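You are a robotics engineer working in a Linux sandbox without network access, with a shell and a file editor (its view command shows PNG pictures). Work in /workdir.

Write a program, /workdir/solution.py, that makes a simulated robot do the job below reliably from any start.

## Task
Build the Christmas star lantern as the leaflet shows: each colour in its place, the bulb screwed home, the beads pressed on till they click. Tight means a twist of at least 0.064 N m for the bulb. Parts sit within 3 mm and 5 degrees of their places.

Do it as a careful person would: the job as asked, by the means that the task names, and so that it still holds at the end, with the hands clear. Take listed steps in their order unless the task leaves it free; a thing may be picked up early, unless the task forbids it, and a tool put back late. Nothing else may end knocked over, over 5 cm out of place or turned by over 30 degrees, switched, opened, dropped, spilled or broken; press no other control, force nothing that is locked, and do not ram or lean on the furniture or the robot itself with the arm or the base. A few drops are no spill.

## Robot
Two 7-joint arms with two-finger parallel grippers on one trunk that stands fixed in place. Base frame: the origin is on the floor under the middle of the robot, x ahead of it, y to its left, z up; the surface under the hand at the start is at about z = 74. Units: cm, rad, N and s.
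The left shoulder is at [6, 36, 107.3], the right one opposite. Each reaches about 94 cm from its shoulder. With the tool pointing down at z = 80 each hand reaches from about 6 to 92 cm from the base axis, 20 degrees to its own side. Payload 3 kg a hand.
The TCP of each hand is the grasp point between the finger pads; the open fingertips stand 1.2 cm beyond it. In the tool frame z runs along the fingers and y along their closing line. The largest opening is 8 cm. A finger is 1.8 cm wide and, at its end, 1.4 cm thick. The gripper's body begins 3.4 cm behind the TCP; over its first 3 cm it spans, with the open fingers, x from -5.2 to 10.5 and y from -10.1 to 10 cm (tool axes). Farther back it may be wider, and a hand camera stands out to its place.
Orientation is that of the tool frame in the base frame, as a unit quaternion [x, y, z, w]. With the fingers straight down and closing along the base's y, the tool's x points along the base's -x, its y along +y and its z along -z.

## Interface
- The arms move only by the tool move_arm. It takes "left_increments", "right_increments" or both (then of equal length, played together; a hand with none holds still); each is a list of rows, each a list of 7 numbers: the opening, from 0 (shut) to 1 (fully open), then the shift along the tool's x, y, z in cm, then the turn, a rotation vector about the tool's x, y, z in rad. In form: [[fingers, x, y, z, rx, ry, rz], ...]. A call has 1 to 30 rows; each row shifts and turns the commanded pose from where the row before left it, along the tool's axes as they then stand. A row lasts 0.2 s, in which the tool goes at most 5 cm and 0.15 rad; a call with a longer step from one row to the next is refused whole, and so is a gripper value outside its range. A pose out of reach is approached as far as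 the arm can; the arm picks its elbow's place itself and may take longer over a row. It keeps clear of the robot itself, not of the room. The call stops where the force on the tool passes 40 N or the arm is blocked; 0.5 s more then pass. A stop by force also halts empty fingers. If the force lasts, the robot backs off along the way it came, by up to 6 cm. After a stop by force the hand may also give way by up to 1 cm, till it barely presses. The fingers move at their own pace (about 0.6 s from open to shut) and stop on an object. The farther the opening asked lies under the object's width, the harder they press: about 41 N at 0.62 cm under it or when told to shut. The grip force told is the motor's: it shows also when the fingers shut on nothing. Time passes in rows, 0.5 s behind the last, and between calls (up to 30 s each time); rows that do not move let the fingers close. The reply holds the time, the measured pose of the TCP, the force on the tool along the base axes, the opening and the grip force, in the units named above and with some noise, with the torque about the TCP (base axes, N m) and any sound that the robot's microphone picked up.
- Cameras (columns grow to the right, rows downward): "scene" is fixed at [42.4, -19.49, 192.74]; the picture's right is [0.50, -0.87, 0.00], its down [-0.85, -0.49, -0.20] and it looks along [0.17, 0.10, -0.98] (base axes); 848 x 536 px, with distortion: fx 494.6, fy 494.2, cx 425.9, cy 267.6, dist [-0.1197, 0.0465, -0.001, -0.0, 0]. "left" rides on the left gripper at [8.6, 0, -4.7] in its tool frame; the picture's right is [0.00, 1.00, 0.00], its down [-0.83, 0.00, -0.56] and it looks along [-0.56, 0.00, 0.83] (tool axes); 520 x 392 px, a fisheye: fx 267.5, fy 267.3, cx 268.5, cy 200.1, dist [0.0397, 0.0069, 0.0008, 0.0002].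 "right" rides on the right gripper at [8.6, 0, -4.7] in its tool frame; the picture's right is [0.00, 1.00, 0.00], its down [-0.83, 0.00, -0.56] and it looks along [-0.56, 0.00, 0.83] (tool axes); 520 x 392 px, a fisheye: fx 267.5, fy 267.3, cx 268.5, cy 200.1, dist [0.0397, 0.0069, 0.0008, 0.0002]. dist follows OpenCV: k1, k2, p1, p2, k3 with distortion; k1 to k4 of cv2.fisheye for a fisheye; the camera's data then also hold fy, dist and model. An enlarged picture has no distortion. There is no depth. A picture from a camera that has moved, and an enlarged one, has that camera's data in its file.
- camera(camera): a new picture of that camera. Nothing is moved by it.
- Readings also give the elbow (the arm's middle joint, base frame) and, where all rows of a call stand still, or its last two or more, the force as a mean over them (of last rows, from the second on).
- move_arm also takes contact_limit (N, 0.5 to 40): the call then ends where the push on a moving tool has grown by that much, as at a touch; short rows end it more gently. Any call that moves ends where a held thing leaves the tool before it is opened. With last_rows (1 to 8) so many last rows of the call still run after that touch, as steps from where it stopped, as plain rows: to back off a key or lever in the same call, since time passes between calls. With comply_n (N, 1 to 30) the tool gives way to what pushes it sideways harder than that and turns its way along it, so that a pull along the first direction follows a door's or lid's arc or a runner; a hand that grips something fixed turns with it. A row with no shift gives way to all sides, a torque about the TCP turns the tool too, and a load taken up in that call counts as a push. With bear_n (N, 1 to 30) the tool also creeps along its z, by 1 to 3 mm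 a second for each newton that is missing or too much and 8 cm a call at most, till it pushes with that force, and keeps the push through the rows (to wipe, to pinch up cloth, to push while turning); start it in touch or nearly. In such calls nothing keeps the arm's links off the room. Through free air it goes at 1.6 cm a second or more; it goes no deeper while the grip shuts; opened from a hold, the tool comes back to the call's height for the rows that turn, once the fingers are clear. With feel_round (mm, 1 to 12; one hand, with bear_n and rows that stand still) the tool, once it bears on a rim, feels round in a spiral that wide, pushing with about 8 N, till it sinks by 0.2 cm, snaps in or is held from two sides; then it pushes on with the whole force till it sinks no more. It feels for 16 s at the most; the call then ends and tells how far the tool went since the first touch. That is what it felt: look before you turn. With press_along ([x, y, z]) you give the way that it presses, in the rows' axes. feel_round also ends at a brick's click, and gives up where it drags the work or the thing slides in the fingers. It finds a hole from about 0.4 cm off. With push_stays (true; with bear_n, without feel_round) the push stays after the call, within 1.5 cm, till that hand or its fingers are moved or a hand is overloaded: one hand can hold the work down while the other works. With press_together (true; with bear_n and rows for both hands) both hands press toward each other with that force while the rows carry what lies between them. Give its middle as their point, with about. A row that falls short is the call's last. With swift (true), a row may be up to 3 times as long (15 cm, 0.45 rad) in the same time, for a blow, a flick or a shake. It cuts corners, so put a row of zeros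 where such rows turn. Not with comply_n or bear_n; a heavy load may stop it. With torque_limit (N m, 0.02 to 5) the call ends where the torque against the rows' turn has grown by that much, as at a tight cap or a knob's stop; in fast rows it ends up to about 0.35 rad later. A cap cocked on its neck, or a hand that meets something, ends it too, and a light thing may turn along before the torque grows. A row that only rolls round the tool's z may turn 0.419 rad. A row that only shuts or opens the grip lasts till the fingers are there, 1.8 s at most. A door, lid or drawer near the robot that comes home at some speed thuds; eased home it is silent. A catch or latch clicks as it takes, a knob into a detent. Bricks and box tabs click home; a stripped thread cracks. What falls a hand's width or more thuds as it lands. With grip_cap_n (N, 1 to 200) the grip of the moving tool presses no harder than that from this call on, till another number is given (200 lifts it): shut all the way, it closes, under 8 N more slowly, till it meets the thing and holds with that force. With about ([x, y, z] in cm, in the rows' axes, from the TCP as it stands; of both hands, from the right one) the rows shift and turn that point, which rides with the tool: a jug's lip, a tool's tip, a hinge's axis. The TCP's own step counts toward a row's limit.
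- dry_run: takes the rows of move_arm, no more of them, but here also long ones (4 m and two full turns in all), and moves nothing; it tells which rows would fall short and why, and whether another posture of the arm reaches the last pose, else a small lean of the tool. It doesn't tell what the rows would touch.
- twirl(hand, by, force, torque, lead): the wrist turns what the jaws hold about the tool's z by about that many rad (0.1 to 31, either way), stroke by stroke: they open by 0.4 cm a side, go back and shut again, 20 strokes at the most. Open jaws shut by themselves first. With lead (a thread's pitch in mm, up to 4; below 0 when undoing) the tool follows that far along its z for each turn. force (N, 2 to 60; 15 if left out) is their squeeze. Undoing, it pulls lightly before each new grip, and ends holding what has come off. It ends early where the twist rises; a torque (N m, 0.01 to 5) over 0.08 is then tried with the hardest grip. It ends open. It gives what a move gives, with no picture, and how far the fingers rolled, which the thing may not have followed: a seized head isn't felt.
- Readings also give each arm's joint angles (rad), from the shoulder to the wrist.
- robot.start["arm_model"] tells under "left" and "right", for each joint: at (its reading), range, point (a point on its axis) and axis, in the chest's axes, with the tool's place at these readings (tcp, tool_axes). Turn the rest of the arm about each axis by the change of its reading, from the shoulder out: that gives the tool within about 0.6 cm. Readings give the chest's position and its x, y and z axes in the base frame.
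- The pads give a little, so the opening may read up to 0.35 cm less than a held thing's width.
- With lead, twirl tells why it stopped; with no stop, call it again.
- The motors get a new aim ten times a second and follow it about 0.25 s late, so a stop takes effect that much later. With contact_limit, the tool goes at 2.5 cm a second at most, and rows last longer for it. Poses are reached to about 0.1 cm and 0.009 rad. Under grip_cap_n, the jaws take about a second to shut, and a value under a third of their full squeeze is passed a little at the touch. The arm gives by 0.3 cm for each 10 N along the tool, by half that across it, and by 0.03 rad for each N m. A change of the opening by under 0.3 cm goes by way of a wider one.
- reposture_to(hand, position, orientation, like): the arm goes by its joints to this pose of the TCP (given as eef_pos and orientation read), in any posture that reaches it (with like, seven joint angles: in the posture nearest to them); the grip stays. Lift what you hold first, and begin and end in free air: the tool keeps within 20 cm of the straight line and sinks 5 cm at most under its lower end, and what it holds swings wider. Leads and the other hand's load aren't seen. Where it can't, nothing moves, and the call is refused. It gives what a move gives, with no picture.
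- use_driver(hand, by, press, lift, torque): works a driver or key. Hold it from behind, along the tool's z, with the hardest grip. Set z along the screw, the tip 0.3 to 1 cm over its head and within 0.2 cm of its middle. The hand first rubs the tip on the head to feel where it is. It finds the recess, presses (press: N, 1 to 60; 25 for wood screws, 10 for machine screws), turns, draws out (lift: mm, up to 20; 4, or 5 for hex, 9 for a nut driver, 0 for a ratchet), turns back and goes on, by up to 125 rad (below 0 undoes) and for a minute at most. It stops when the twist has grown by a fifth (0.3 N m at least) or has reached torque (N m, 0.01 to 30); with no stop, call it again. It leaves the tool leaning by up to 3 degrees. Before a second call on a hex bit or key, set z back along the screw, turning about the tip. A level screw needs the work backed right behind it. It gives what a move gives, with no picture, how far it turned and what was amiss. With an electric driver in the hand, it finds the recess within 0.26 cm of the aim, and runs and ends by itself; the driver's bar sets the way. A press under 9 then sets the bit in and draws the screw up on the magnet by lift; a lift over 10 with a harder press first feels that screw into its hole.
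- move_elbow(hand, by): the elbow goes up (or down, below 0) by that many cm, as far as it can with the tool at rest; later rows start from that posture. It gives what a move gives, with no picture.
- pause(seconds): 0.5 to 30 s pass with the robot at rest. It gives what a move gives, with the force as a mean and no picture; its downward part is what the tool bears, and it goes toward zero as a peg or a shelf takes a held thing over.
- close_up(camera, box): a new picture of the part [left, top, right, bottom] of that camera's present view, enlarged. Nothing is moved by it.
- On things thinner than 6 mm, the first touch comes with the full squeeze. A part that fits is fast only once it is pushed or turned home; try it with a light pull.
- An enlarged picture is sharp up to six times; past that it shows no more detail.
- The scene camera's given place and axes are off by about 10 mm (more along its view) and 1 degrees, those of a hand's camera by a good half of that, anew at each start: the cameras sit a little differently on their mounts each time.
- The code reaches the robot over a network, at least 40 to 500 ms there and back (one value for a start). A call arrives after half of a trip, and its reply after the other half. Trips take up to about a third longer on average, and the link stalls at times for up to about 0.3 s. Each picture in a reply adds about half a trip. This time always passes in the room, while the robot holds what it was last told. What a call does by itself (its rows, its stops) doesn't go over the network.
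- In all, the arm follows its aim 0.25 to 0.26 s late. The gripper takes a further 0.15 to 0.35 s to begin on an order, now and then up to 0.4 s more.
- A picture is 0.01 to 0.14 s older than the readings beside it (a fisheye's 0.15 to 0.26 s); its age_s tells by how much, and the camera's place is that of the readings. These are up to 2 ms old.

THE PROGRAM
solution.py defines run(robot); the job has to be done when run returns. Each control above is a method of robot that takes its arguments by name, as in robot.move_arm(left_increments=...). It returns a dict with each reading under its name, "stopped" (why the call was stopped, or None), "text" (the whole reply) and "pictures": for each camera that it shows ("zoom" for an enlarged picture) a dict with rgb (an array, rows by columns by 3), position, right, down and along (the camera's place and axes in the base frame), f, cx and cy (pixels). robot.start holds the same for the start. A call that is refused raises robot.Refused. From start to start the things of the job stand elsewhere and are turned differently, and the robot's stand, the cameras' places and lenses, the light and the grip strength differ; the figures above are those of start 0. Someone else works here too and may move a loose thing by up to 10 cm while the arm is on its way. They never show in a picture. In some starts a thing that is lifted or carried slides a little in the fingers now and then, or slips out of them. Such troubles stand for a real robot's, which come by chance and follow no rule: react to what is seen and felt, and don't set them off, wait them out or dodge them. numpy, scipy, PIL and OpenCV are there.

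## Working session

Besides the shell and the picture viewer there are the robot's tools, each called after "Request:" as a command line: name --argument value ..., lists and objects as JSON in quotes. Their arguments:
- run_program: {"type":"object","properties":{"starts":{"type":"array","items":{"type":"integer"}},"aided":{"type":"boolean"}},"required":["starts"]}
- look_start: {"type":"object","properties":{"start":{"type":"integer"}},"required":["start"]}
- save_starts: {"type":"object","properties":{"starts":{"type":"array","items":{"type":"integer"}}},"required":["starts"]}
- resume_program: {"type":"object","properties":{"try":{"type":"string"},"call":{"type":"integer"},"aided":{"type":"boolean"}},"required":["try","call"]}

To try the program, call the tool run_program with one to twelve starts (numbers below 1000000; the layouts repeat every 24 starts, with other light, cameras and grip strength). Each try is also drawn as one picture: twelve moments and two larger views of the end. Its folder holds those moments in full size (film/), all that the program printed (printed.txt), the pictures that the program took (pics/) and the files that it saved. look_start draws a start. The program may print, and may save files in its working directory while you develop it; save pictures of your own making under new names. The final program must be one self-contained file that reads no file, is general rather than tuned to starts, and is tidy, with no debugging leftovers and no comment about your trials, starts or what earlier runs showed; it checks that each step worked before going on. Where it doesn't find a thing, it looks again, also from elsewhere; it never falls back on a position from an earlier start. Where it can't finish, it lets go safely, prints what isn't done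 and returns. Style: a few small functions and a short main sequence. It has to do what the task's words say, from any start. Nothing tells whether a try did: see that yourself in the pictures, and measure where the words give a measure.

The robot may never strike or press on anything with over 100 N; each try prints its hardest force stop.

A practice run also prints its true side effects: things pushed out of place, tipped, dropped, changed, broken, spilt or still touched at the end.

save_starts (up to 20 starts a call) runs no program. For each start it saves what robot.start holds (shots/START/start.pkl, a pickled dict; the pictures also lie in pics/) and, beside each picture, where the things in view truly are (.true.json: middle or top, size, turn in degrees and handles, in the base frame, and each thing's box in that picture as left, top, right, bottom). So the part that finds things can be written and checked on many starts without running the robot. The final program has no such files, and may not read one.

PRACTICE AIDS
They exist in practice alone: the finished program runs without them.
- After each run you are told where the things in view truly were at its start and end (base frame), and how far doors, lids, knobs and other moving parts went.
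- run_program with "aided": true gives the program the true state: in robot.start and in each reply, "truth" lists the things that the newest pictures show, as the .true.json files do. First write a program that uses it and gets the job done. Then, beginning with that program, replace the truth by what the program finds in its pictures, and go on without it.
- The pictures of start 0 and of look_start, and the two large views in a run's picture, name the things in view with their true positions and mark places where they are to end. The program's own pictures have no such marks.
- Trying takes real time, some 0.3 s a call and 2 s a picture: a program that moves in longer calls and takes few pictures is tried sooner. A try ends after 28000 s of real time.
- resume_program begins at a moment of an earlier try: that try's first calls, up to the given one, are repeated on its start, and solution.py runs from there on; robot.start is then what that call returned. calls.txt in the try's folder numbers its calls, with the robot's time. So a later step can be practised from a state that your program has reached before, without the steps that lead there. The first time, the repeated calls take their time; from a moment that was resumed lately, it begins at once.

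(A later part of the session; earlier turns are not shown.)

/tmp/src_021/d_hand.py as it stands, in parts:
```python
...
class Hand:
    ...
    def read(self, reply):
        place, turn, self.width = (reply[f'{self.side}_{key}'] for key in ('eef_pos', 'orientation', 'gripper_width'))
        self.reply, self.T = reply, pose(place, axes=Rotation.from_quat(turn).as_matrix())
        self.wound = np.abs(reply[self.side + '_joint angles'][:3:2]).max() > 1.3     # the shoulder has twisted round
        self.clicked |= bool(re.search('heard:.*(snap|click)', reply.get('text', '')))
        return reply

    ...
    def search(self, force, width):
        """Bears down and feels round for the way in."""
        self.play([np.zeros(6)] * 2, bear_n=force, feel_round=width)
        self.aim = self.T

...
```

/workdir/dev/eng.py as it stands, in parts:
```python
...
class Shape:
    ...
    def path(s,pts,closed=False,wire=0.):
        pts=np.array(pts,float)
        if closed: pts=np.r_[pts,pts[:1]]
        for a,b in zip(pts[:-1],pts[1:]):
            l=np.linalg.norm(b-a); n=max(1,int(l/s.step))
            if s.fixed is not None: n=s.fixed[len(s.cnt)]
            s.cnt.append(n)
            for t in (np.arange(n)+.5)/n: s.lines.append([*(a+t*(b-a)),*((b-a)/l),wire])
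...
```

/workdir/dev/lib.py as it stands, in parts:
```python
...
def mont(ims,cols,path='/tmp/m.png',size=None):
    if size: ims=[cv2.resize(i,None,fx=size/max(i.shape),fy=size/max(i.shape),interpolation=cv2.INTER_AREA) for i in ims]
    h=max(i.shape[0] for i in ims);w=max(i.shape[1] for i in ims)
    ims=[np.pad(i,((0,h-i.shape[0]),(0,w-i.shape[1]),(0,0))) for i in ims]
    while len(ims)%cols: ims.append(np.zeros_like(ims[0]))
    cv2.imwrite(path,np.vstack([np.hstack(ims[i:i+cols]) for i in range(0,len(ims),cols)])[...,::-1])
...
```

Request:
run_program --starts '[142,124,125,126,127,128]'

```text
start 142: the program ran to its end; ended at 1347 s after 544 calls; force stops 0; side effects: none; picture: runs/023_start142/film.png
truly, at the start (base frame, cm): lantern frame middle [74.6, -13.6, 76.1], turned -90.0 degrees; star point middle [57.4, -34.4, 75.4], turned -91.0 degrees; fan pane middle [94.3, 28.4, 75.4], turned -62.0 degrees; star point middle [55.7, -42.2, 75.4], turned 175.0 degrees; fan pane middle [67.2, 6.5, 75.4], turned -90.0 degrees; star point middle [62.1, -68.7, 75.4], turned -153.0 degrees; fan pane middle [75.4, 7.3, 75.4], turned -89.0 degrees; star point middle [56.9, -57.8, 75.4], turned -15.0 degrees; fan pane middle [85.3, 12.9, 75.4], turned 58.0 degrees; star point middle [55.5, -0.4, 75.4], turned 148.0 degrees; fan pane middle [72.9, 33.3, 75.4], turned 169.0 degrees; shell dome middle [79.2, -44.7, 77.7], turned -91.0 degrees; reflector middle [67.1, 21.8, 74.7], turned 31.0 degrees; hoop middle [77.5, -45.5, 74.4], turned -76.0 degrees; bulb middle [55.4, 11.4, 76.0], turned -102.0 degrees; bead middle [60.8, 10.4, 74.8], turned -71.0 degrees
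truly, at the end (base frame, cm): lantern frame middle [71.4, -15.9, 76.1], turned -92.0 degrees; star point middle [63.9, -19.9, 76.0], turned 124.0 degrees; fan pane middle [76.5, -11.3, 76.0], turned -55.0 degrees; star point middle [71.9, -22.8, 76.0], turned -163.0 degrees; fan pane middle [67.2, -23.4, 76.0], turned 160.0 degrees; star point middle [77.1, -16.1, 76.0], turned -91.0 degrees; fan pane middle [61.9, -15.7, 76.0], turned 89.0 degrees; star point middle [64.2, -11.5, 76.0], turned 52.0 degrees; fan pane middle [67.7, -8.2, 76.0], turned 15.0 degrees; star point middle [72.4, -9.1, 76.0], turned -20.0 degrees; fan pane middle [76.2, -20.7, 76.0], turned -127.0 degrees; shell dome middle [69.4, -15.9, 78.3], turned -91.0 degrees; hoop middle [69.9, -15.9, 76.7], turned -92.0 degrees; bead middle [60.6, -22.3, 78.0], turned -101.0 degrees; bead middle [81.2, -16.2, 78.0], turned 78.0 degrees; bead middle [73.7, -5.2, 78.0], turned 108.0 degrees
Mishap: the green fan pane is no longer there.
The lantern is built.

start 124: the program ran to its end; ended at 1280 s after 574 calls; force stops 0; side effects: none; picture: runs/023_start124/film.png
truly, at the start (base frame, cm): lantern frame middle [63.7, -16.4, 76.1], turned -91.0 degrees; star point middle [44.1, -28.1, 75.4], turned -179.0 degrees; fan pane middle [78.7, 32.7, 75.4], turned 177.0 degrees; star point middle [47.2, -36.6, 75.4], turned -88.0 degrees; fan pane middle [60.0, 4.8, 75.4], turned -94.0 degrees; star point middle [48.2, -44.3, 75.4], turned -105.0 degrees; fan pane middle [72.7, 18.2, 75.4], turned 166.0 degrees; star point middle [50.1, -62.7, 75.4], turned -158.0 degrees; fan pane middle [77.0, 5.5, 75.4], turned -82.0 degrees; star point middle [50.2, 3.5, 75.4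], turned 176.0 degrees; fan pane middle [83.7, 21.4, 75.4], turned 92.0 degrees; shell dome middle [68.9, -42.3, 77.7], turned -58.0 degrees; reflector middle [58.7, 30.6, 74.7], turned 62.0 degrees; hoop middle [67.0, -44.0, 74.4], turned -83.0 degrees; bulb middle [61.2, 18.5, 76.0], turned -120.0 degrees; bead middle [44.5, -13.2, 74.8], turned -147.0 degrees
truly, at the end (base frame, cm): lantern frame middle [64.1, -17.1, 76.1], turned -92.0 degrees; star point middle [65.0, -10.3, 76.0], turned -20.0 degrees; fan pane middle [68.8, -21.8, 76.0], turned -127.0 degrees; star point middle [64.5, -23.9, 76.0], turned -163.0 degrees; fan pane middle [60.4, -9.4, 76.0], turned 16.0 degrees; star point middle [56.9, -12.6, 76.0], turned 52.0 degrees; fan pane middle [54.5, -16.6, 76.0], turned 87.0 degrees; star point middle [56.5, -21.0, 76.0], turned 124.0 degrees; fan pane middle [59.8, -24.5, 76.0], turned 160.0 degrees; star point middle [69.8, -17.3, 76.0], turned -92.0 degrees; fan pane middle [69.1, -12.7, 76.0], turned -56.0 degrees; shell dome middle [62.4, -17.5, 78.3], turned -19.0 degrees; reflector middle [62.5, -17.1, 75.2], turned -2.0 degrees; hoop middle [62.5, -17.0, 76.7], turned -92.0 degrees; bulb middle [62.5, -17.0, 77.0], turned 3.0 degrees; bead middle [66.4, -6.4, 78.0], turned -163.0 degrees
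Mishap: the frame is no longer where it was.
Mishap: the bulb is no longer there.
Mishap: the bulb is no longer there.
The lantern is built.

start 125: the program ran to its end; ended at 1263 s after 537 calls; force stops 0; side effects: none; picture: runs/023_start125/film.png
truly, at the start (base frame, cm): lantern frame middle [66.3, -16.5, 76.1], turned -88.0 degrees; star point middle [46.4, -8.9, 75.4], turned -15.0 degrees; fan pane middle [80.5, 30.4, 75.4], turned 18.0 degrees; star point middle [47.1, -38.5, 75.4], turned -126.0 degrees; fan pane middle [57.2, 6.5, 75.4], turned -90.0 degrees; star point middle [46.8, -51.3, 75.4], turned -93.0 degrees; fan pane middle [66.9, 19.0, 75.4], turned -92.0 degrees; star point middle [42.1, -68.9, 75.4], turned 158.0 degrees; fan pane middle [76.8, 4.9, 75.4], turned -112.0 degrees; star point middle [75.8, 18.6, 75.4], turned 29.0 degrees; fan pane middle [66.3, 34.9, 75.4], turned 34.0 degrees; shell dome middle [69.6, -47.9, 77.7], turned -46.0 degrees; reflector middle [50.7, 35.6, 74.7], turned 55.0 degrees; hoop middle [67.1, -49.7, 74.4], turned -79.0 degrees; bulb middle [45.0, 16.0, 76.0], turned -68.0 degrees; bead middle [56.6, 17.1, 74.8], turned 118.0 degrees
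truly, at the end (base frame, cm): lantern frame middle [66.1, -16.4, 76.1], turned -89.0 degrees; star point middle [66.6, -9.5, 76.0], turned -16.0 degrees; fan pane middle [71.1, -20.9, 76.0], turned -125.0 degrees; star point middle [58.9, -20.8, 76.0], turned 128.0 degrees; fan pane middle [61.9, -8.9, 76.0], turned 19.0 degrees; star point middle [58.7, -12.3, 76.0], turned 55.0 degrees; fan pane middle [56.7, -16.6, 76.0], turned 92.0 degrees; star point middle [67.0, -23.3, 76.0], turned -160.0 degrees; fan pane middle [62.3, -24.1, 76.0], turned 164.0 degrees; star point middle [71.7, -16.2, 76.0], turned -89.0 degrees; fan pane middle [70.9, -11.6, 76.0], turned -53.0 degrees; shell dome middle [64.4, -16.8, 78.3], turned -17.0 degrees; reflector middle [64.5, -16.4, 75.2], turned 16.0 degrees; hoop middle [64.5, -16.4, 76.7], turned -89.0 degrees; bulb middle [64.6, -16.4, 77.0], turned -96.0 degrees; bead middle [75.9, -16.2, 78.0], turned 92.0 degrees
The lantern is built.

start 126: the program ran to its end; ended at 1105 s after 444 calls; force stops 0; side effects: none; picture: runs/023_start126/film.png
truly, at the start (base frame, cm): lantern frame middle [68.6, -19.7, 76.1], turned -96.0 degrees; star point middle [47.2, -33.7, 75.4], turned -95.0 degrees; fan pane middle [73.8, 21.6, 75.4], turned 101.0 degrees; star point middle [48.6, -45.2, 75.4], turned -83.0 degrees; fan pane middle [56.6, 2.0, 75.4], turned -110.0 degrees; star point middle [48.8, -54.4, 75.4], turned -89.0 degrees; fan pane middle [65.7, 3.0, 75.4], turned -87.0 degrees; star point middle [46.6, -62.5, 75.4], turned -84.0 degrees; fan pane middle [73.3, 4.2, 75.4], turned -82.0 degrees; star point middle [46.5, 1.5, 75.4], turned 77.0 degrees; fan pane middle [63.2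, 20.2, 75.4], turned 102.0 degrees; shell dome middle [65.1, -52.2, 77.7], turned -49.0 degrees; reflector middle [47.3, 32.9, 74.7], turned -39.0 degrees; hoop middle [67.5, -50.7, 74.4], turned -77.0 degrees; bulb middle [54.7, 16.1, 76.0], turned -94.0 degrees; bead middle [80.2, 15.2, 74.8], turned -42.0 degrees
truly, at the end (base frame, cm): lantern frame middle [68.6, -19.7, 76.1], turned -96.0 degrees; star point middle [74.2, -20.3, 76.0], turned -96.0 degrees; fan pane middle [74.0, -15.5, 76.0], turned -60.0 degrees; star point middle [70.1, -13.0, 76.0], turned -24.0 degrees; fan pane middle [65.6, -11.7, 76.0], turned 12.0 degrees; star point middle [61.7, -14.7, 76.0], turned 48.0 degrees; fan pane middle [59.2, -18.7, 76.0], turned 84.0 degrees; star point middle [60.9, -23.1, 76.0], turned 120.0 degrees; fan pane middle [63.8, -26.7, 76.0], turned 156.0 degrees; star point middle [68.5, -26.6, 76.0], turned -168.0 degrees; fan pane middle [73.0, -24.8, 76.0], turned -132.0 degrees; shell dome middle [66.9, -20.0, 78.3], turned -24.0 degrees; hoop middle [67.1, -19.6, 76.7], turned -96.0 degrees; bead middle [58.7, -11.9, 78.0], turned -110.0 degrees; bead middle [71.7, -9.2, 78.0], turned -89.0 degrees; bead middle [78.3, -20.7, 78.0], turned -172.0 degrees
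The lantern is built.

start 127: the program ran to its end; ended at 1159 s after 541 calls; force stops 0; side effects: none; picture: runs/023_start127/film.png
truly, at the start (base frame, cm): lantern frame middle [66.4, -15.8, 76.1], turned -89.0 degrees; star point middle [46.6, -33.4, 75.4], turned -173.0 degrees; fan pane middle [61.1, 16.8, 75.4], turned 167.0 degrees; star point middle [47.4, -41.6, 75.4], turned -101.0 degrees; fan pane middle [45.0, 12.8, 75.4], turned -49.0 degrees; star point middle [48.5, -51.6, 75.4], turned -93.0 degrees; fan pane middle [68.6, 5.0, 75.4], turned -8.0 degrees; star point middle [46.8, -62.3, 75.4], turned 101.0 degrees; fan pane middle [80.3, 4.1, 75.4], turned 97.0 degrees; star point middle [45.6, 1.1, 75.4], turned -2.0 degrees; fan pane middle [76.7, 21.5, 75.4], turned 108.0 degrees; shell dome middle [65.8, -42.6, 77.7], turned -36.0 degrees; reflector middle [58.0, 36.1, 74.7], turned 2.0 degrees; hoop middle [66.1, -44.4, 74.4], turned -90.0 degrees; bulb middle [55.8, 24.4, 76.0], turned -161.0 degrees; bead middle [63.9, 30.6, 74.8], turned -83.0 degrees
truly, at the end (base frame, cm): lantern frame middle [66.5, -16.4, 76.1], turned -91.0 degrees; star point middle [59.3, -12.1, 76.0], turned 53.0 degrees; fan pane middle [71.4, -21.2, 76.0], turned -127.0 degrees; star point middle [67.3, -9.6, 76.0], turned -18.0 degrees; fan pane middle [62.7, -8.9, 76.0], turned 17.0 degrees; star point middle [59.1, -20.4, 76.0], turned 125.0 degrees; fan pane middle [57.1, -16.3, 76.0], turned 89.0 degrees; star point middle [67.2, -23.4, 76.0], turned -163.0 degrees; fan pane middle [62.4, -23.9, 76.0], turned 161.0 degrees; star point middle [72.3, -16.4, 76.0], turned -91.0 degrees; fan pane middle [71.5, -11.8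, 76.0], turned -55.0 degrees; shell dome middle [64.9, -16.8, 78.3], turned -19.0 degrees; hoop middle [65.0, -16.5, 76.7], turned -91.0 degrees; bead middle [68.3, -27.2, 78.0], turned -62.0 degrees; bead middle [55.8, -22.9, 78.0], turned 177.0 degrees; bead middle [68.7, -5.7, 78.0], turned 118.0 degrees
Mishap: the right arm did not get there: stopped in row 13 (right hand): the held thing left the tool; the commanded pose is now the measured one.
The lantern is built.

start 128: the program ran to its end; ended at 958 s after 465 calls; force stops 0; side effects: none; picture: runs/023_start128/film.png
truly, at the start (base frame, cm): lantern frame middle [72.0, -24.5, 76.1], turned -90.0 degrees; star point middle [52.7, -32.5, 75.4], turned 172.0 degrees; fan pane middle [83.6, 21.5, 75.4], turned 46.0 degrees; star point middle [51.7, -49.8, 75.4], turned 10.0 degrees; fan pane middle [63.6, -2.4, 75.4], turned -92.0 degrees; star point middle [51.1, -61.5, 75.4], turned 143.0 degrees; fan pane middle [70.7, -1.7, 75.4], turned -91.0 degrees; star point middle [61.2, -76.5, 75.4], turned 152.0 degrees; fan pane middle [84.3, 1.1, 75.4], turned 3.0 degrees; star point middle [52.7, 0.3, 75.4], turned -128.0 degrees; fan pane middle [71.6, 12.2, 75.4], turned -93.0 degrees; shell dome middle [71.7, -49.6, 77.7], turned -91.0 degrees; reflector middle [57.6, 25.5, 74.7], turned -85.0 degrees; hoop middle [71.3, -53.4, 74.4], turned -77.0 degrees; bulb middle [64.4, 7.8, 76.0], turned -16.0 degrees; bead middle [52.9, -15.8, 74.8], turned 171.0 degrees
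truly, at the end (base frame, cm): lantern frame middle [71.9, -24.8, 76.1], turned -90.0 degrees; star point middle [64.5, -29.0, 76.0], turned 126.0 degrees; fan pane middle [76.8, -29.4, 76.0], turned -126.0 degrees; star point middle [64.6, -20.5, 76.0], turned 53.0 degrees; fan pane middle [68.0, -17.1, 76.0], turned 18.0 degrees; star point middle [72.7, -17.8, 76.0], turned -18.0 degrees; fan pane middle [62.5, -24.7, 76.0], turned 90.0 degrees; star point middle [77.6, -24.8, 76.0], turned -90.0 degrees; fan pane middle [67.9, -32.3, 76.0], turned 161.0 degrees; star point middle [72.6, -31.5, 76.0], turned -162.0 degrees; fan pane middle [76.8, -20.0, 76.0], turned -54.0 degrees; shell dome middle [70.2, -25.2, 78.3], turned -18.0 degrees; hoop middle [70.4, -24.7, 76.7], turned -90.0 degrees; bead middle [61.2, -31.4, 78.0], turned 151.0 degrees; bead middle [61.2, -18.1, 78.0], turned -141.0 degrees; bead middle [73.8, -35.5, 78.0], turned 6.0 degrees
The lantern is built.
```

```bash
cd /workdir; cat > dev/ends.py <<'E'
exec(open('/workdir/dev/lib.py').read())
ims=[]
for d in sum((sorted(glob.glob(f'/workdir/runs/{r}')) for r in sys.argv[1:]),[]):
    g=sorted(glob.glob(d+'/film/*.png')); im=cv2.imread(g[-1])[...,::-1].astype(float)
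    m=cv2.GaussianBlur(((im[...,0]>2.0*im[...,1])&(im[...,0]>1.8*im[...,2])&(im[...,0]>60)).astype(np.float32),(0,0),18)
    y,x=np.unravel_index(m.argmax(),m.shape); y=np.clip(y-4,50,350); x=np.clip(x,60,580)
    a=cv2.resize(im[y-50:y+50,x-60:x+60].astype(np.uint8),(384,320),interpolation=cv2.INTER_CUBIC)
    cv2.putText(a,d[-12:],(4,20),0,.6,(255,255,0),2); ims.append(a)
mont(ims,4)
E
python3 dev/ends.py '022_start119' '022_start12*' '023_*'
```

```text
(no output)
```

View /tmp/m.png

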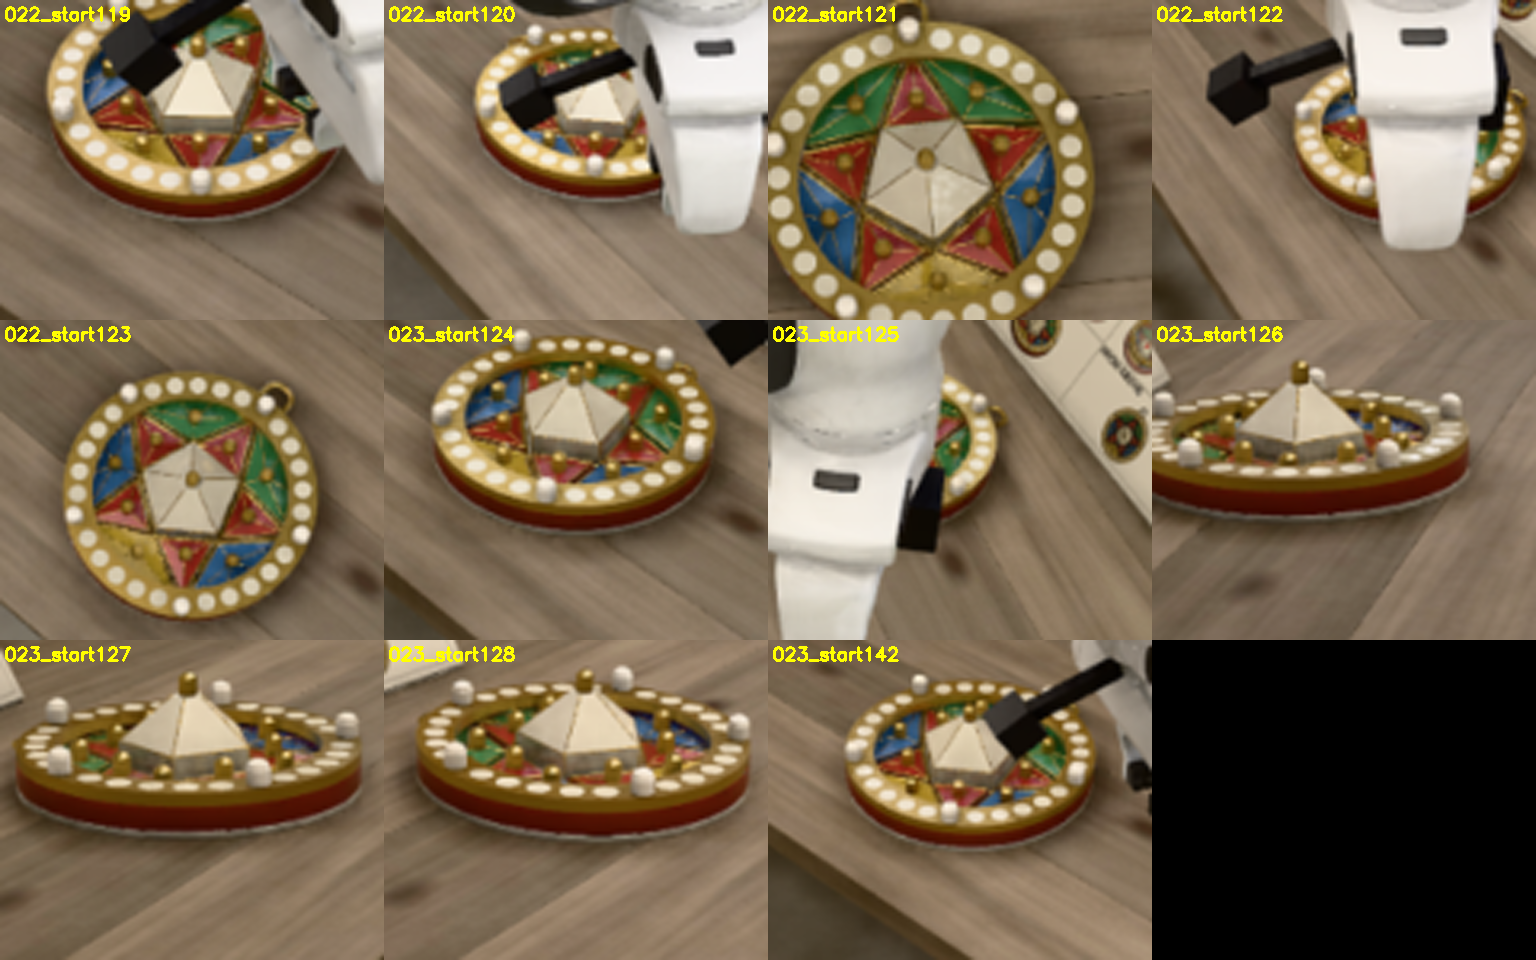

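```bash
cd /workdir; ls runs/022_start119/film runs/023_start125/film; tail -5 runs/022_start119/calls.txt
```

```text
runs/022_start119/film:
00_0s.png
01_25s.png
02_75s.png
03_101s.png
04_132s.png
05_240s.png
06_334s.png
07_417s.png
08_518s.png
09_640s.png
10_879s.png
11_1019s.png

runs/023_start125/film:
00_0s.png
01_46s.png
02_77s.png
03_125s.png
04_157s.png
05_318s.png
06_396s.png
07_549s.png
08_680s.png
09_941s.png
10_1102s.png
11_1263s.png
438 1010.6 s move_arm
439 1012.8 s move_arm
440 1014.4 s move_arm
441 1014.6 s close_up
442 1018.7 s move_arm
```

View /workdir/runs/023_start125/film.png

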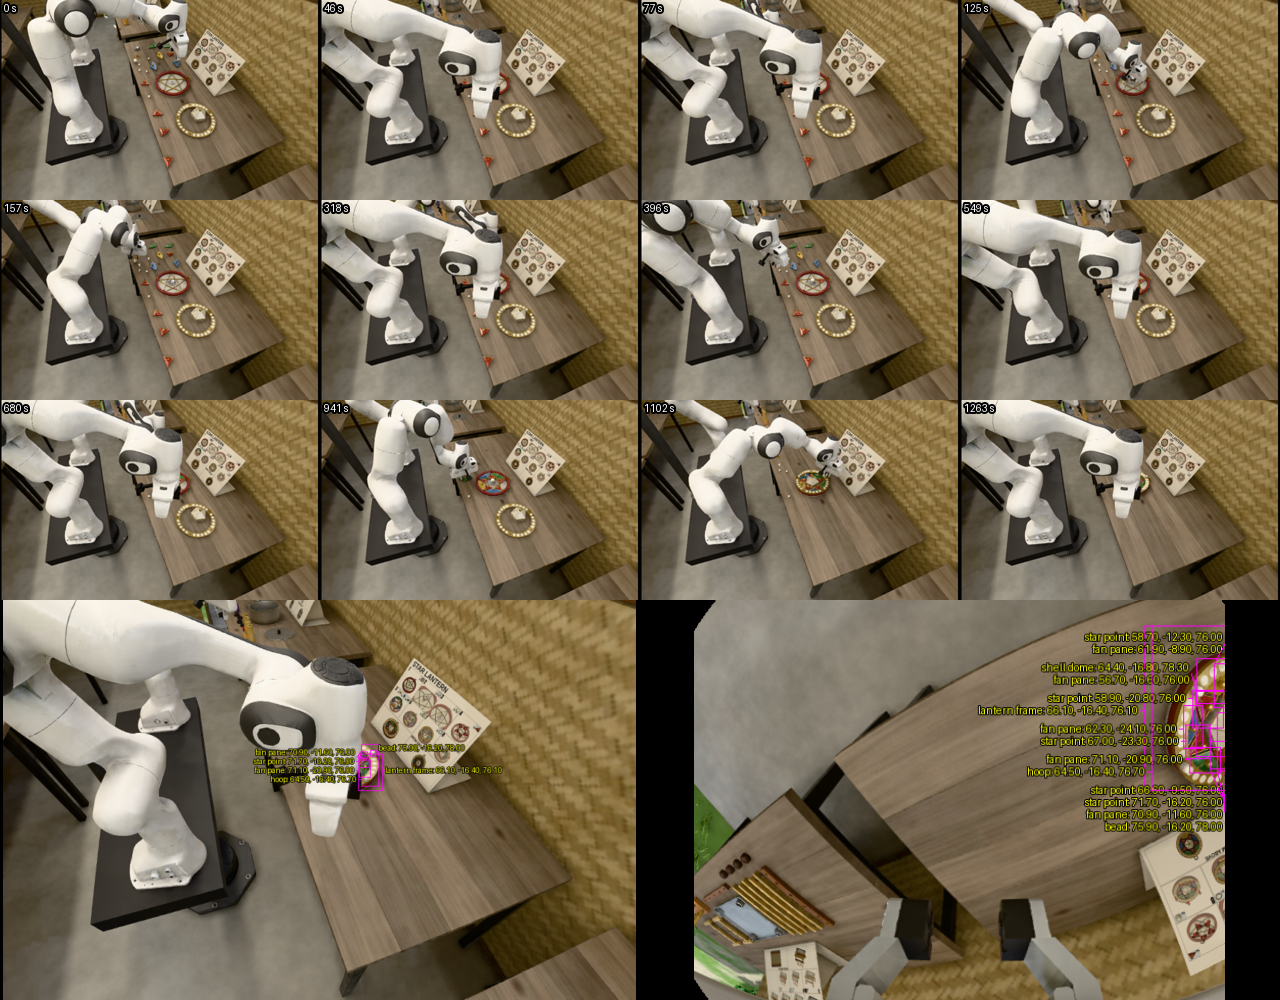

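```bash
cd /workdir; cat > dev/zooms.py <<'E'
exec(open('/workdir/dev/lib.py').read())
ims=[]
for a in sys.argv[1:]:
    r,lo,hi=a.split(':')
    f=sorted(glob.glob(f'/workdir/runs/{r}/pics/*zoom*.png'),key=lambda f:int(os.path.basename(f).split('_')[0]))
    for i,x in list(enumerate(f))[int(lo):int(hi)]:
        im=cv2.resize(cv2.imread(x)[...,::-1],(240,240),interpolation=cv2.INTER_AREA); cv2.putText(im,f'{r[-3:]} {i} '+os.path.basename(x)[:3],(4,16),0,.5,(255,255,0),1); ims.append(im)
mont(ims,8)
E
python3 dev/zooms.py 022_start123:8:24 023_start124:5:37
```

```text
(no output)
```

View /tmp/m.png

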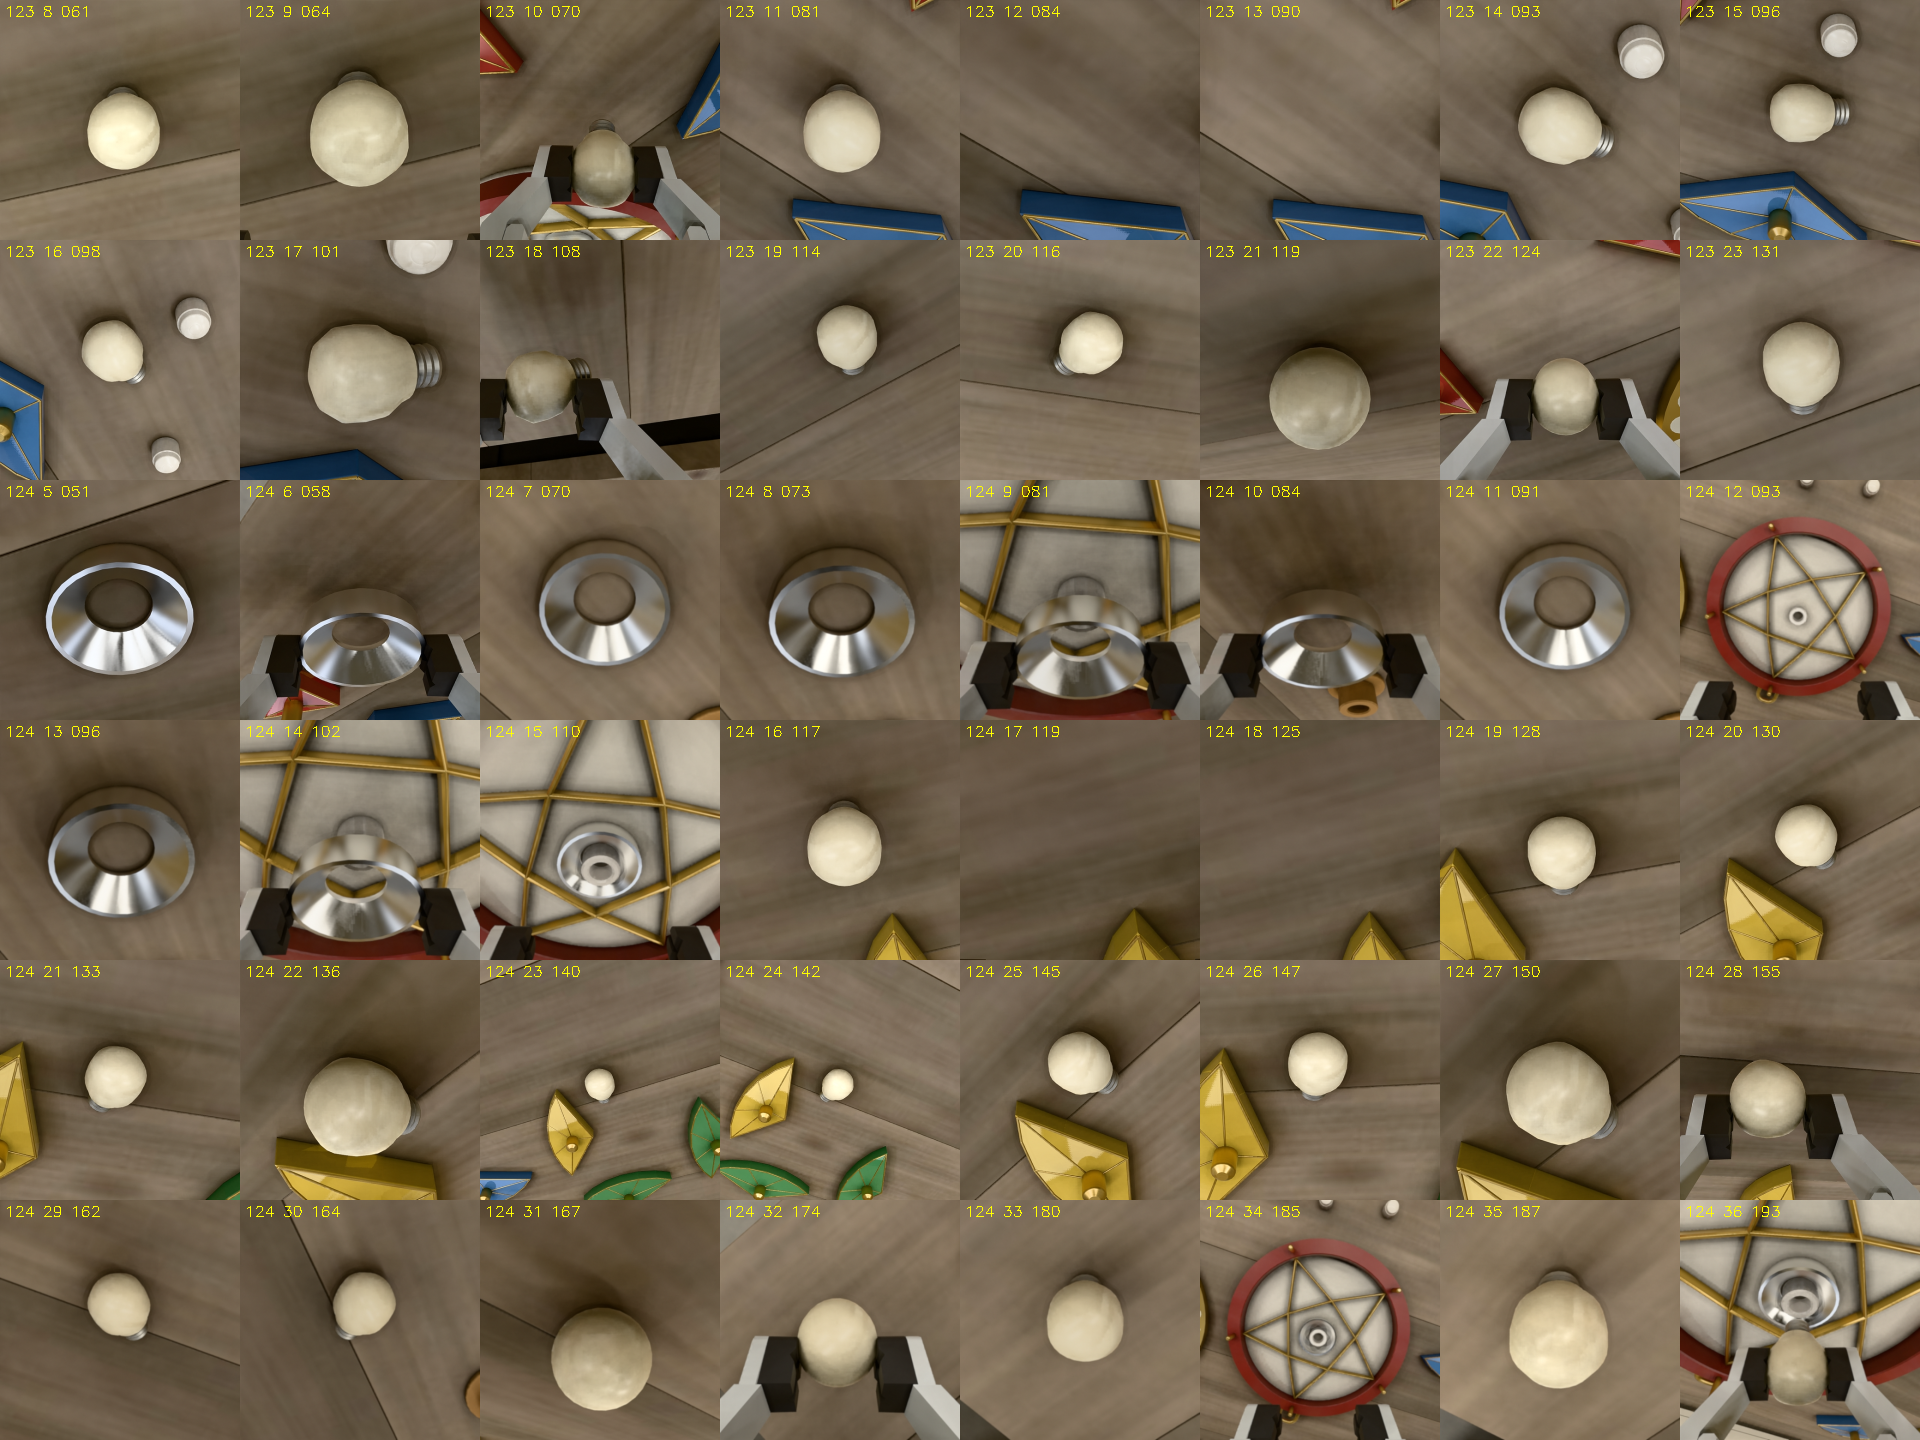

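```bash
cd /workdir; python3 - <<'E'
import re,glob,collections,numpy as np
S=collections.defaultdict(list)
for f in sorted(glob.glob('/workdir/runs/01[7-9]*/log.txt')+glob.glob('/workdir/runs/02*/log.txt')):
    kind=None; prev=''
    for l in open(f):
        m=re.search(r'===== (?:fumble )?(.*)',l)
        if m: kind=m.group(1).split()[-1]
        m=re.search(r'fit#(\d+) (\S+) (.*?) (\d\.\d\d) at',l)
        if m:
            if m.group(2)=='check_frame':
                S[kind,'carry' if prev=='carry' else 'other'].append((float(m.group(4)),f.split('/')[3][4:]+'#'+m.group(1)))
            prev=m.group(2)
for k,v in S.items():
    v.sort(); print(k,len(v),'median',v[len(v)//2][0],v[:6])
E
```

```text
('reflector', 'carry') 12 median 0.52 [(0.44, 'start111#17'), (0.46, 'start111#26'), (0.47, 'start114#17'), (0.49, 'start113#17'), (0.5, 'start109#17'), (0.52, 'start112#13')]
('reflector', 'other') 18 median 0.73 [(0.44, 'start111#18'), (0.65, 'start111#27'), (0.68, 'start115#14'), (0.7, 'start109#18'), (0.7, 'start112#14'), (0.7, 'start114#18')]
('bulb', 'other') 17 median 0.73 [(0.67, 'start109#33'), (0.68, 'start109#37'), (0.7, 'start108#26'), (0.7, 'start108#30'), (0.7, 'start108#34'), (0.7, 'start108#38')]
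('bulb', 'carry') 8 median 0.67 [(0.64, 'start109#57'), (0.65, 'start112#25'), (0.65, 'start115#21'), (0.67, 'start113#25'), (0.67, 'start114#25'), (0.68, 'start116#21')]
('point', 'other') 45 median 0.69 [(0.61, 'start109#113'), (0.62, 'start113#78'), (0.63, 'start114#79'), (0.65, 'start109#97'), (0.65, 'start116#63'), (0.66, 'start112#51')]
('point', 'carry') 39 median 0.71 [(0.35, 'start113#37'), (0.6, 'start109#112'), (0.64, 'start112#50'), (0.64, 'start114#78'), (0.65, 'start109#96'), (0.65, 'start113#77')]
('pane', 'carry') 33 median 0.68 [(0.58, 'start113#109'), (0.62, 'start113#117'), (0.63, 'start110#93'), (0.64, 'start109#124'), (0.65, 'start112#82'), (0.65, 'start113#129')]
('pane', 'other') 33 median 0.66 [(0.61, 'start109#130'), (0.62, 'start113#90'), (0.62, 'start116#98'), (0.63, 'start113#118'), (0.64, 'start113#110'), (0.64, 'start114#131')]
('dome', 'carry') 9 median 0.67 [(0.49, 'start114#145'), (0.51, 'start114#149'), (0.62, 'start113#137'), (0.67, 'start112#130'), (0.67, 'start115#135'), (0.68, 'start110#121')]
('dome', 'other') 10 median 0.65 [(0.57, 'start113#138'), (0.58, 'start114#150'), (0.61, 'start114#136'), (0.63, 'start112#131'), (0.65, 'start110#122'), (0.65, 'start116#124')]
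('hoop', 'carry') 10 median 0.6 [(0.5, 'start114#172'), (0.52, 'start112#138'), (0.52, 'start115#146'), (0.54, 'start113#145'), (0.57, 'start116#152'), (0.6, 'start110#129')]
('hoop', 'other') 11 median 0.58 [(0.51, 'start113#146'), (0.52, 'start115#147'), (0.55, 'start112#139'), (0.57, 'start110#130'), (0.58, 'start114#159'), (0.58, 'start116#139')]
('bead', 'other') 76 median 0.94 [(0.87, 'start111#139'), (0.87, 'start111#145'), (0.87, 'start111#160'), (0.87, 'start111#176'), (0.87, 'start111#191'), (0.87, 'start111#89')]
('bead', 'carry') 44 median 0.87 [(0.78, 'start111#88'), (0.8, 'start114#197'), (0.8, 'start117#40'), (0.81, 'start114#181'), (0.82, 'start111#112'), (0.83, 'start111#134')]
```

```bash
cd /workdir; grep -h -A3 "carry reflector" runs/021_start111/log.txt runs/02*114/log.txt runs/019*113/log.txt | grep fit | cut -c1-170; grep -h "fit#37 \|fit#38 " runs/019_start113/log.txt; python3 - <<'E'
exec(open('/workdir/dev/lib.py').read())
j=lambda r,n: cv2.imread(glob.glob(f'/workdir/runs/{r}/fit{n:03d}.jpg')[0])[...,::-1]
mont([j('021_start111',17),j('021_start111',26),j('020_start114',17),j('019_start113',37),j('020_start114',145),j('019_start112',138)],3,size=600)
E
```

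```text
[75 160s]   fit#11 carry reflector 0.74 at [46.4   0.05 76.26] moved [-0.008 -0.16  -0.031 -0.008  0.025 -0.012]
[75 160s]   fit#12 carry reflector 0.88 at [46.41  0.08 76.31] moved [ 0.01  -0.182  0.016  0.006  0.007  0.004]
[91 195s]   fit#15 carry reflector 0.52 at [ 62.79 -14.8   77.51] moved [ 0.043  0.115 -0.055  0.01  -0.005  0.   ]
[91 195s]   fit#16 carry reflector 0.67 at [ 62.65 -14.86  77.59] moved [-0.11   0.106  0.03  -0.001  0.001 -0.   ]
[91 195s]   fit#17 check_frame frame 0.44 at [ 62.46 -14.88  74.07] moved [-0.079  0.081  0.023 -0.     0.     0.007]
[91 195s]   fit#18 check_frame frame 0.44 at [ 62.46 -14.88  74.07] moved [-0.079  0.082  0.023 -0.     0.     0.008]
[95 201s]   fit#19 carry reflector 0.65 at [46.18  0.03 76.23] moved [ 0.022  0.01  -0.013  0.    -0.001 -0.   ]
[95 201s]   fit#20 carry reflector 0.65 at [46.19  0.03 76.22] moved [ 0.029  0.012 -0.017  0.001 -0.002 -0.   ]
[118 239s]   fit#24 carry reflector 0.49 at [ 62.66 -14.77  77.49] moved [ 0.075  0.102 -0.021  0.006 -0.005  0.   ]
[118 239s]   fit#25 carry reflector 0.65 at [ 62.54 -14.82  77.55] moved [-0.053  0.1    0.044 -0.01  -0.005  0.   ]
[118 239s]   fit#26 check_frame frame 0.46 at [ 62.46 -14.88  74.07] moved [-0.073  0.054  0.008 -0.     0.    -0.001]
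[34 88s]   fit#11 carry reflector 0.72 at [50.48 -9.24 76.24] moved [-0.061 -0.092 -0.03  -0.008  0.005  0.   ]
[34 88s]   fit#12 carry reflector 0.76 at [50.46 -9.24 76.26] moved [-0.087 -0.084 -0.015 -0.005  0.004  0.   ]
[48 123s]   fit#15 carry reflector 0.76 at [ 66.75 -19.52  77.29] moved [ 0.061  0.004  0.015  0.002  0.003 -0.   ]
[48 123s]   fit#16 carry reflector 0.78 at [ 66.74 -19.53  77.3 ] moved [ 0.071 -0.002  0.023 -0.001  0.005 -0.   ]
[48 123s]   fit#17 check_frame frame 0.47 at [ 66.91 -19.6   74.07] moved [ 0.064 -0.065  0.02   0.    -0.     0.001]
[34 89s]   fit#11 carry reflector 0.57 at [57.45  8.57 76.18] moved [ 0.018 -0.154 -0.052 -0.012  0.001  0.   ]
[34 89s]   fit#12 carry reflector 0.74 at [57.34  8.6  76.24] moved [-0.092 -0.122  0.003  0.001 -0.003 -0.   ]
[48 122s]   fit#15 carry reflector 0.69 at [ 64.45 -26.12  77.46] moved [-0.015 -0.039  0.025  0.003 -0.002  0.   ]
[48 122s]   fit#16 carry reflector 0.70 at [ 64.44 -26.12  77.46] moved [-0.018 -0.05   0.032  0.002 -0.003 -0.   ]
[48 122s]   fit#17 check_frame frame 0.49 at [ 64.58 -26.29  74.04] moved [ 0.027 -0.058  0.002 -0.    -0.    -0.002]
[104 324s]   fit#37 check_frame frame 0.35 at [ 64.18 -26.65  74.04] moved [-0.091 -0.161 -0.026 -0.     0.    -0.006]
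[106 331s]   fit#38 carry star point 0.82 at [ 46.99 -37.54  76.38] moved [ 0.004 -0.02   0.014  0.    -0.001  0.009]
```

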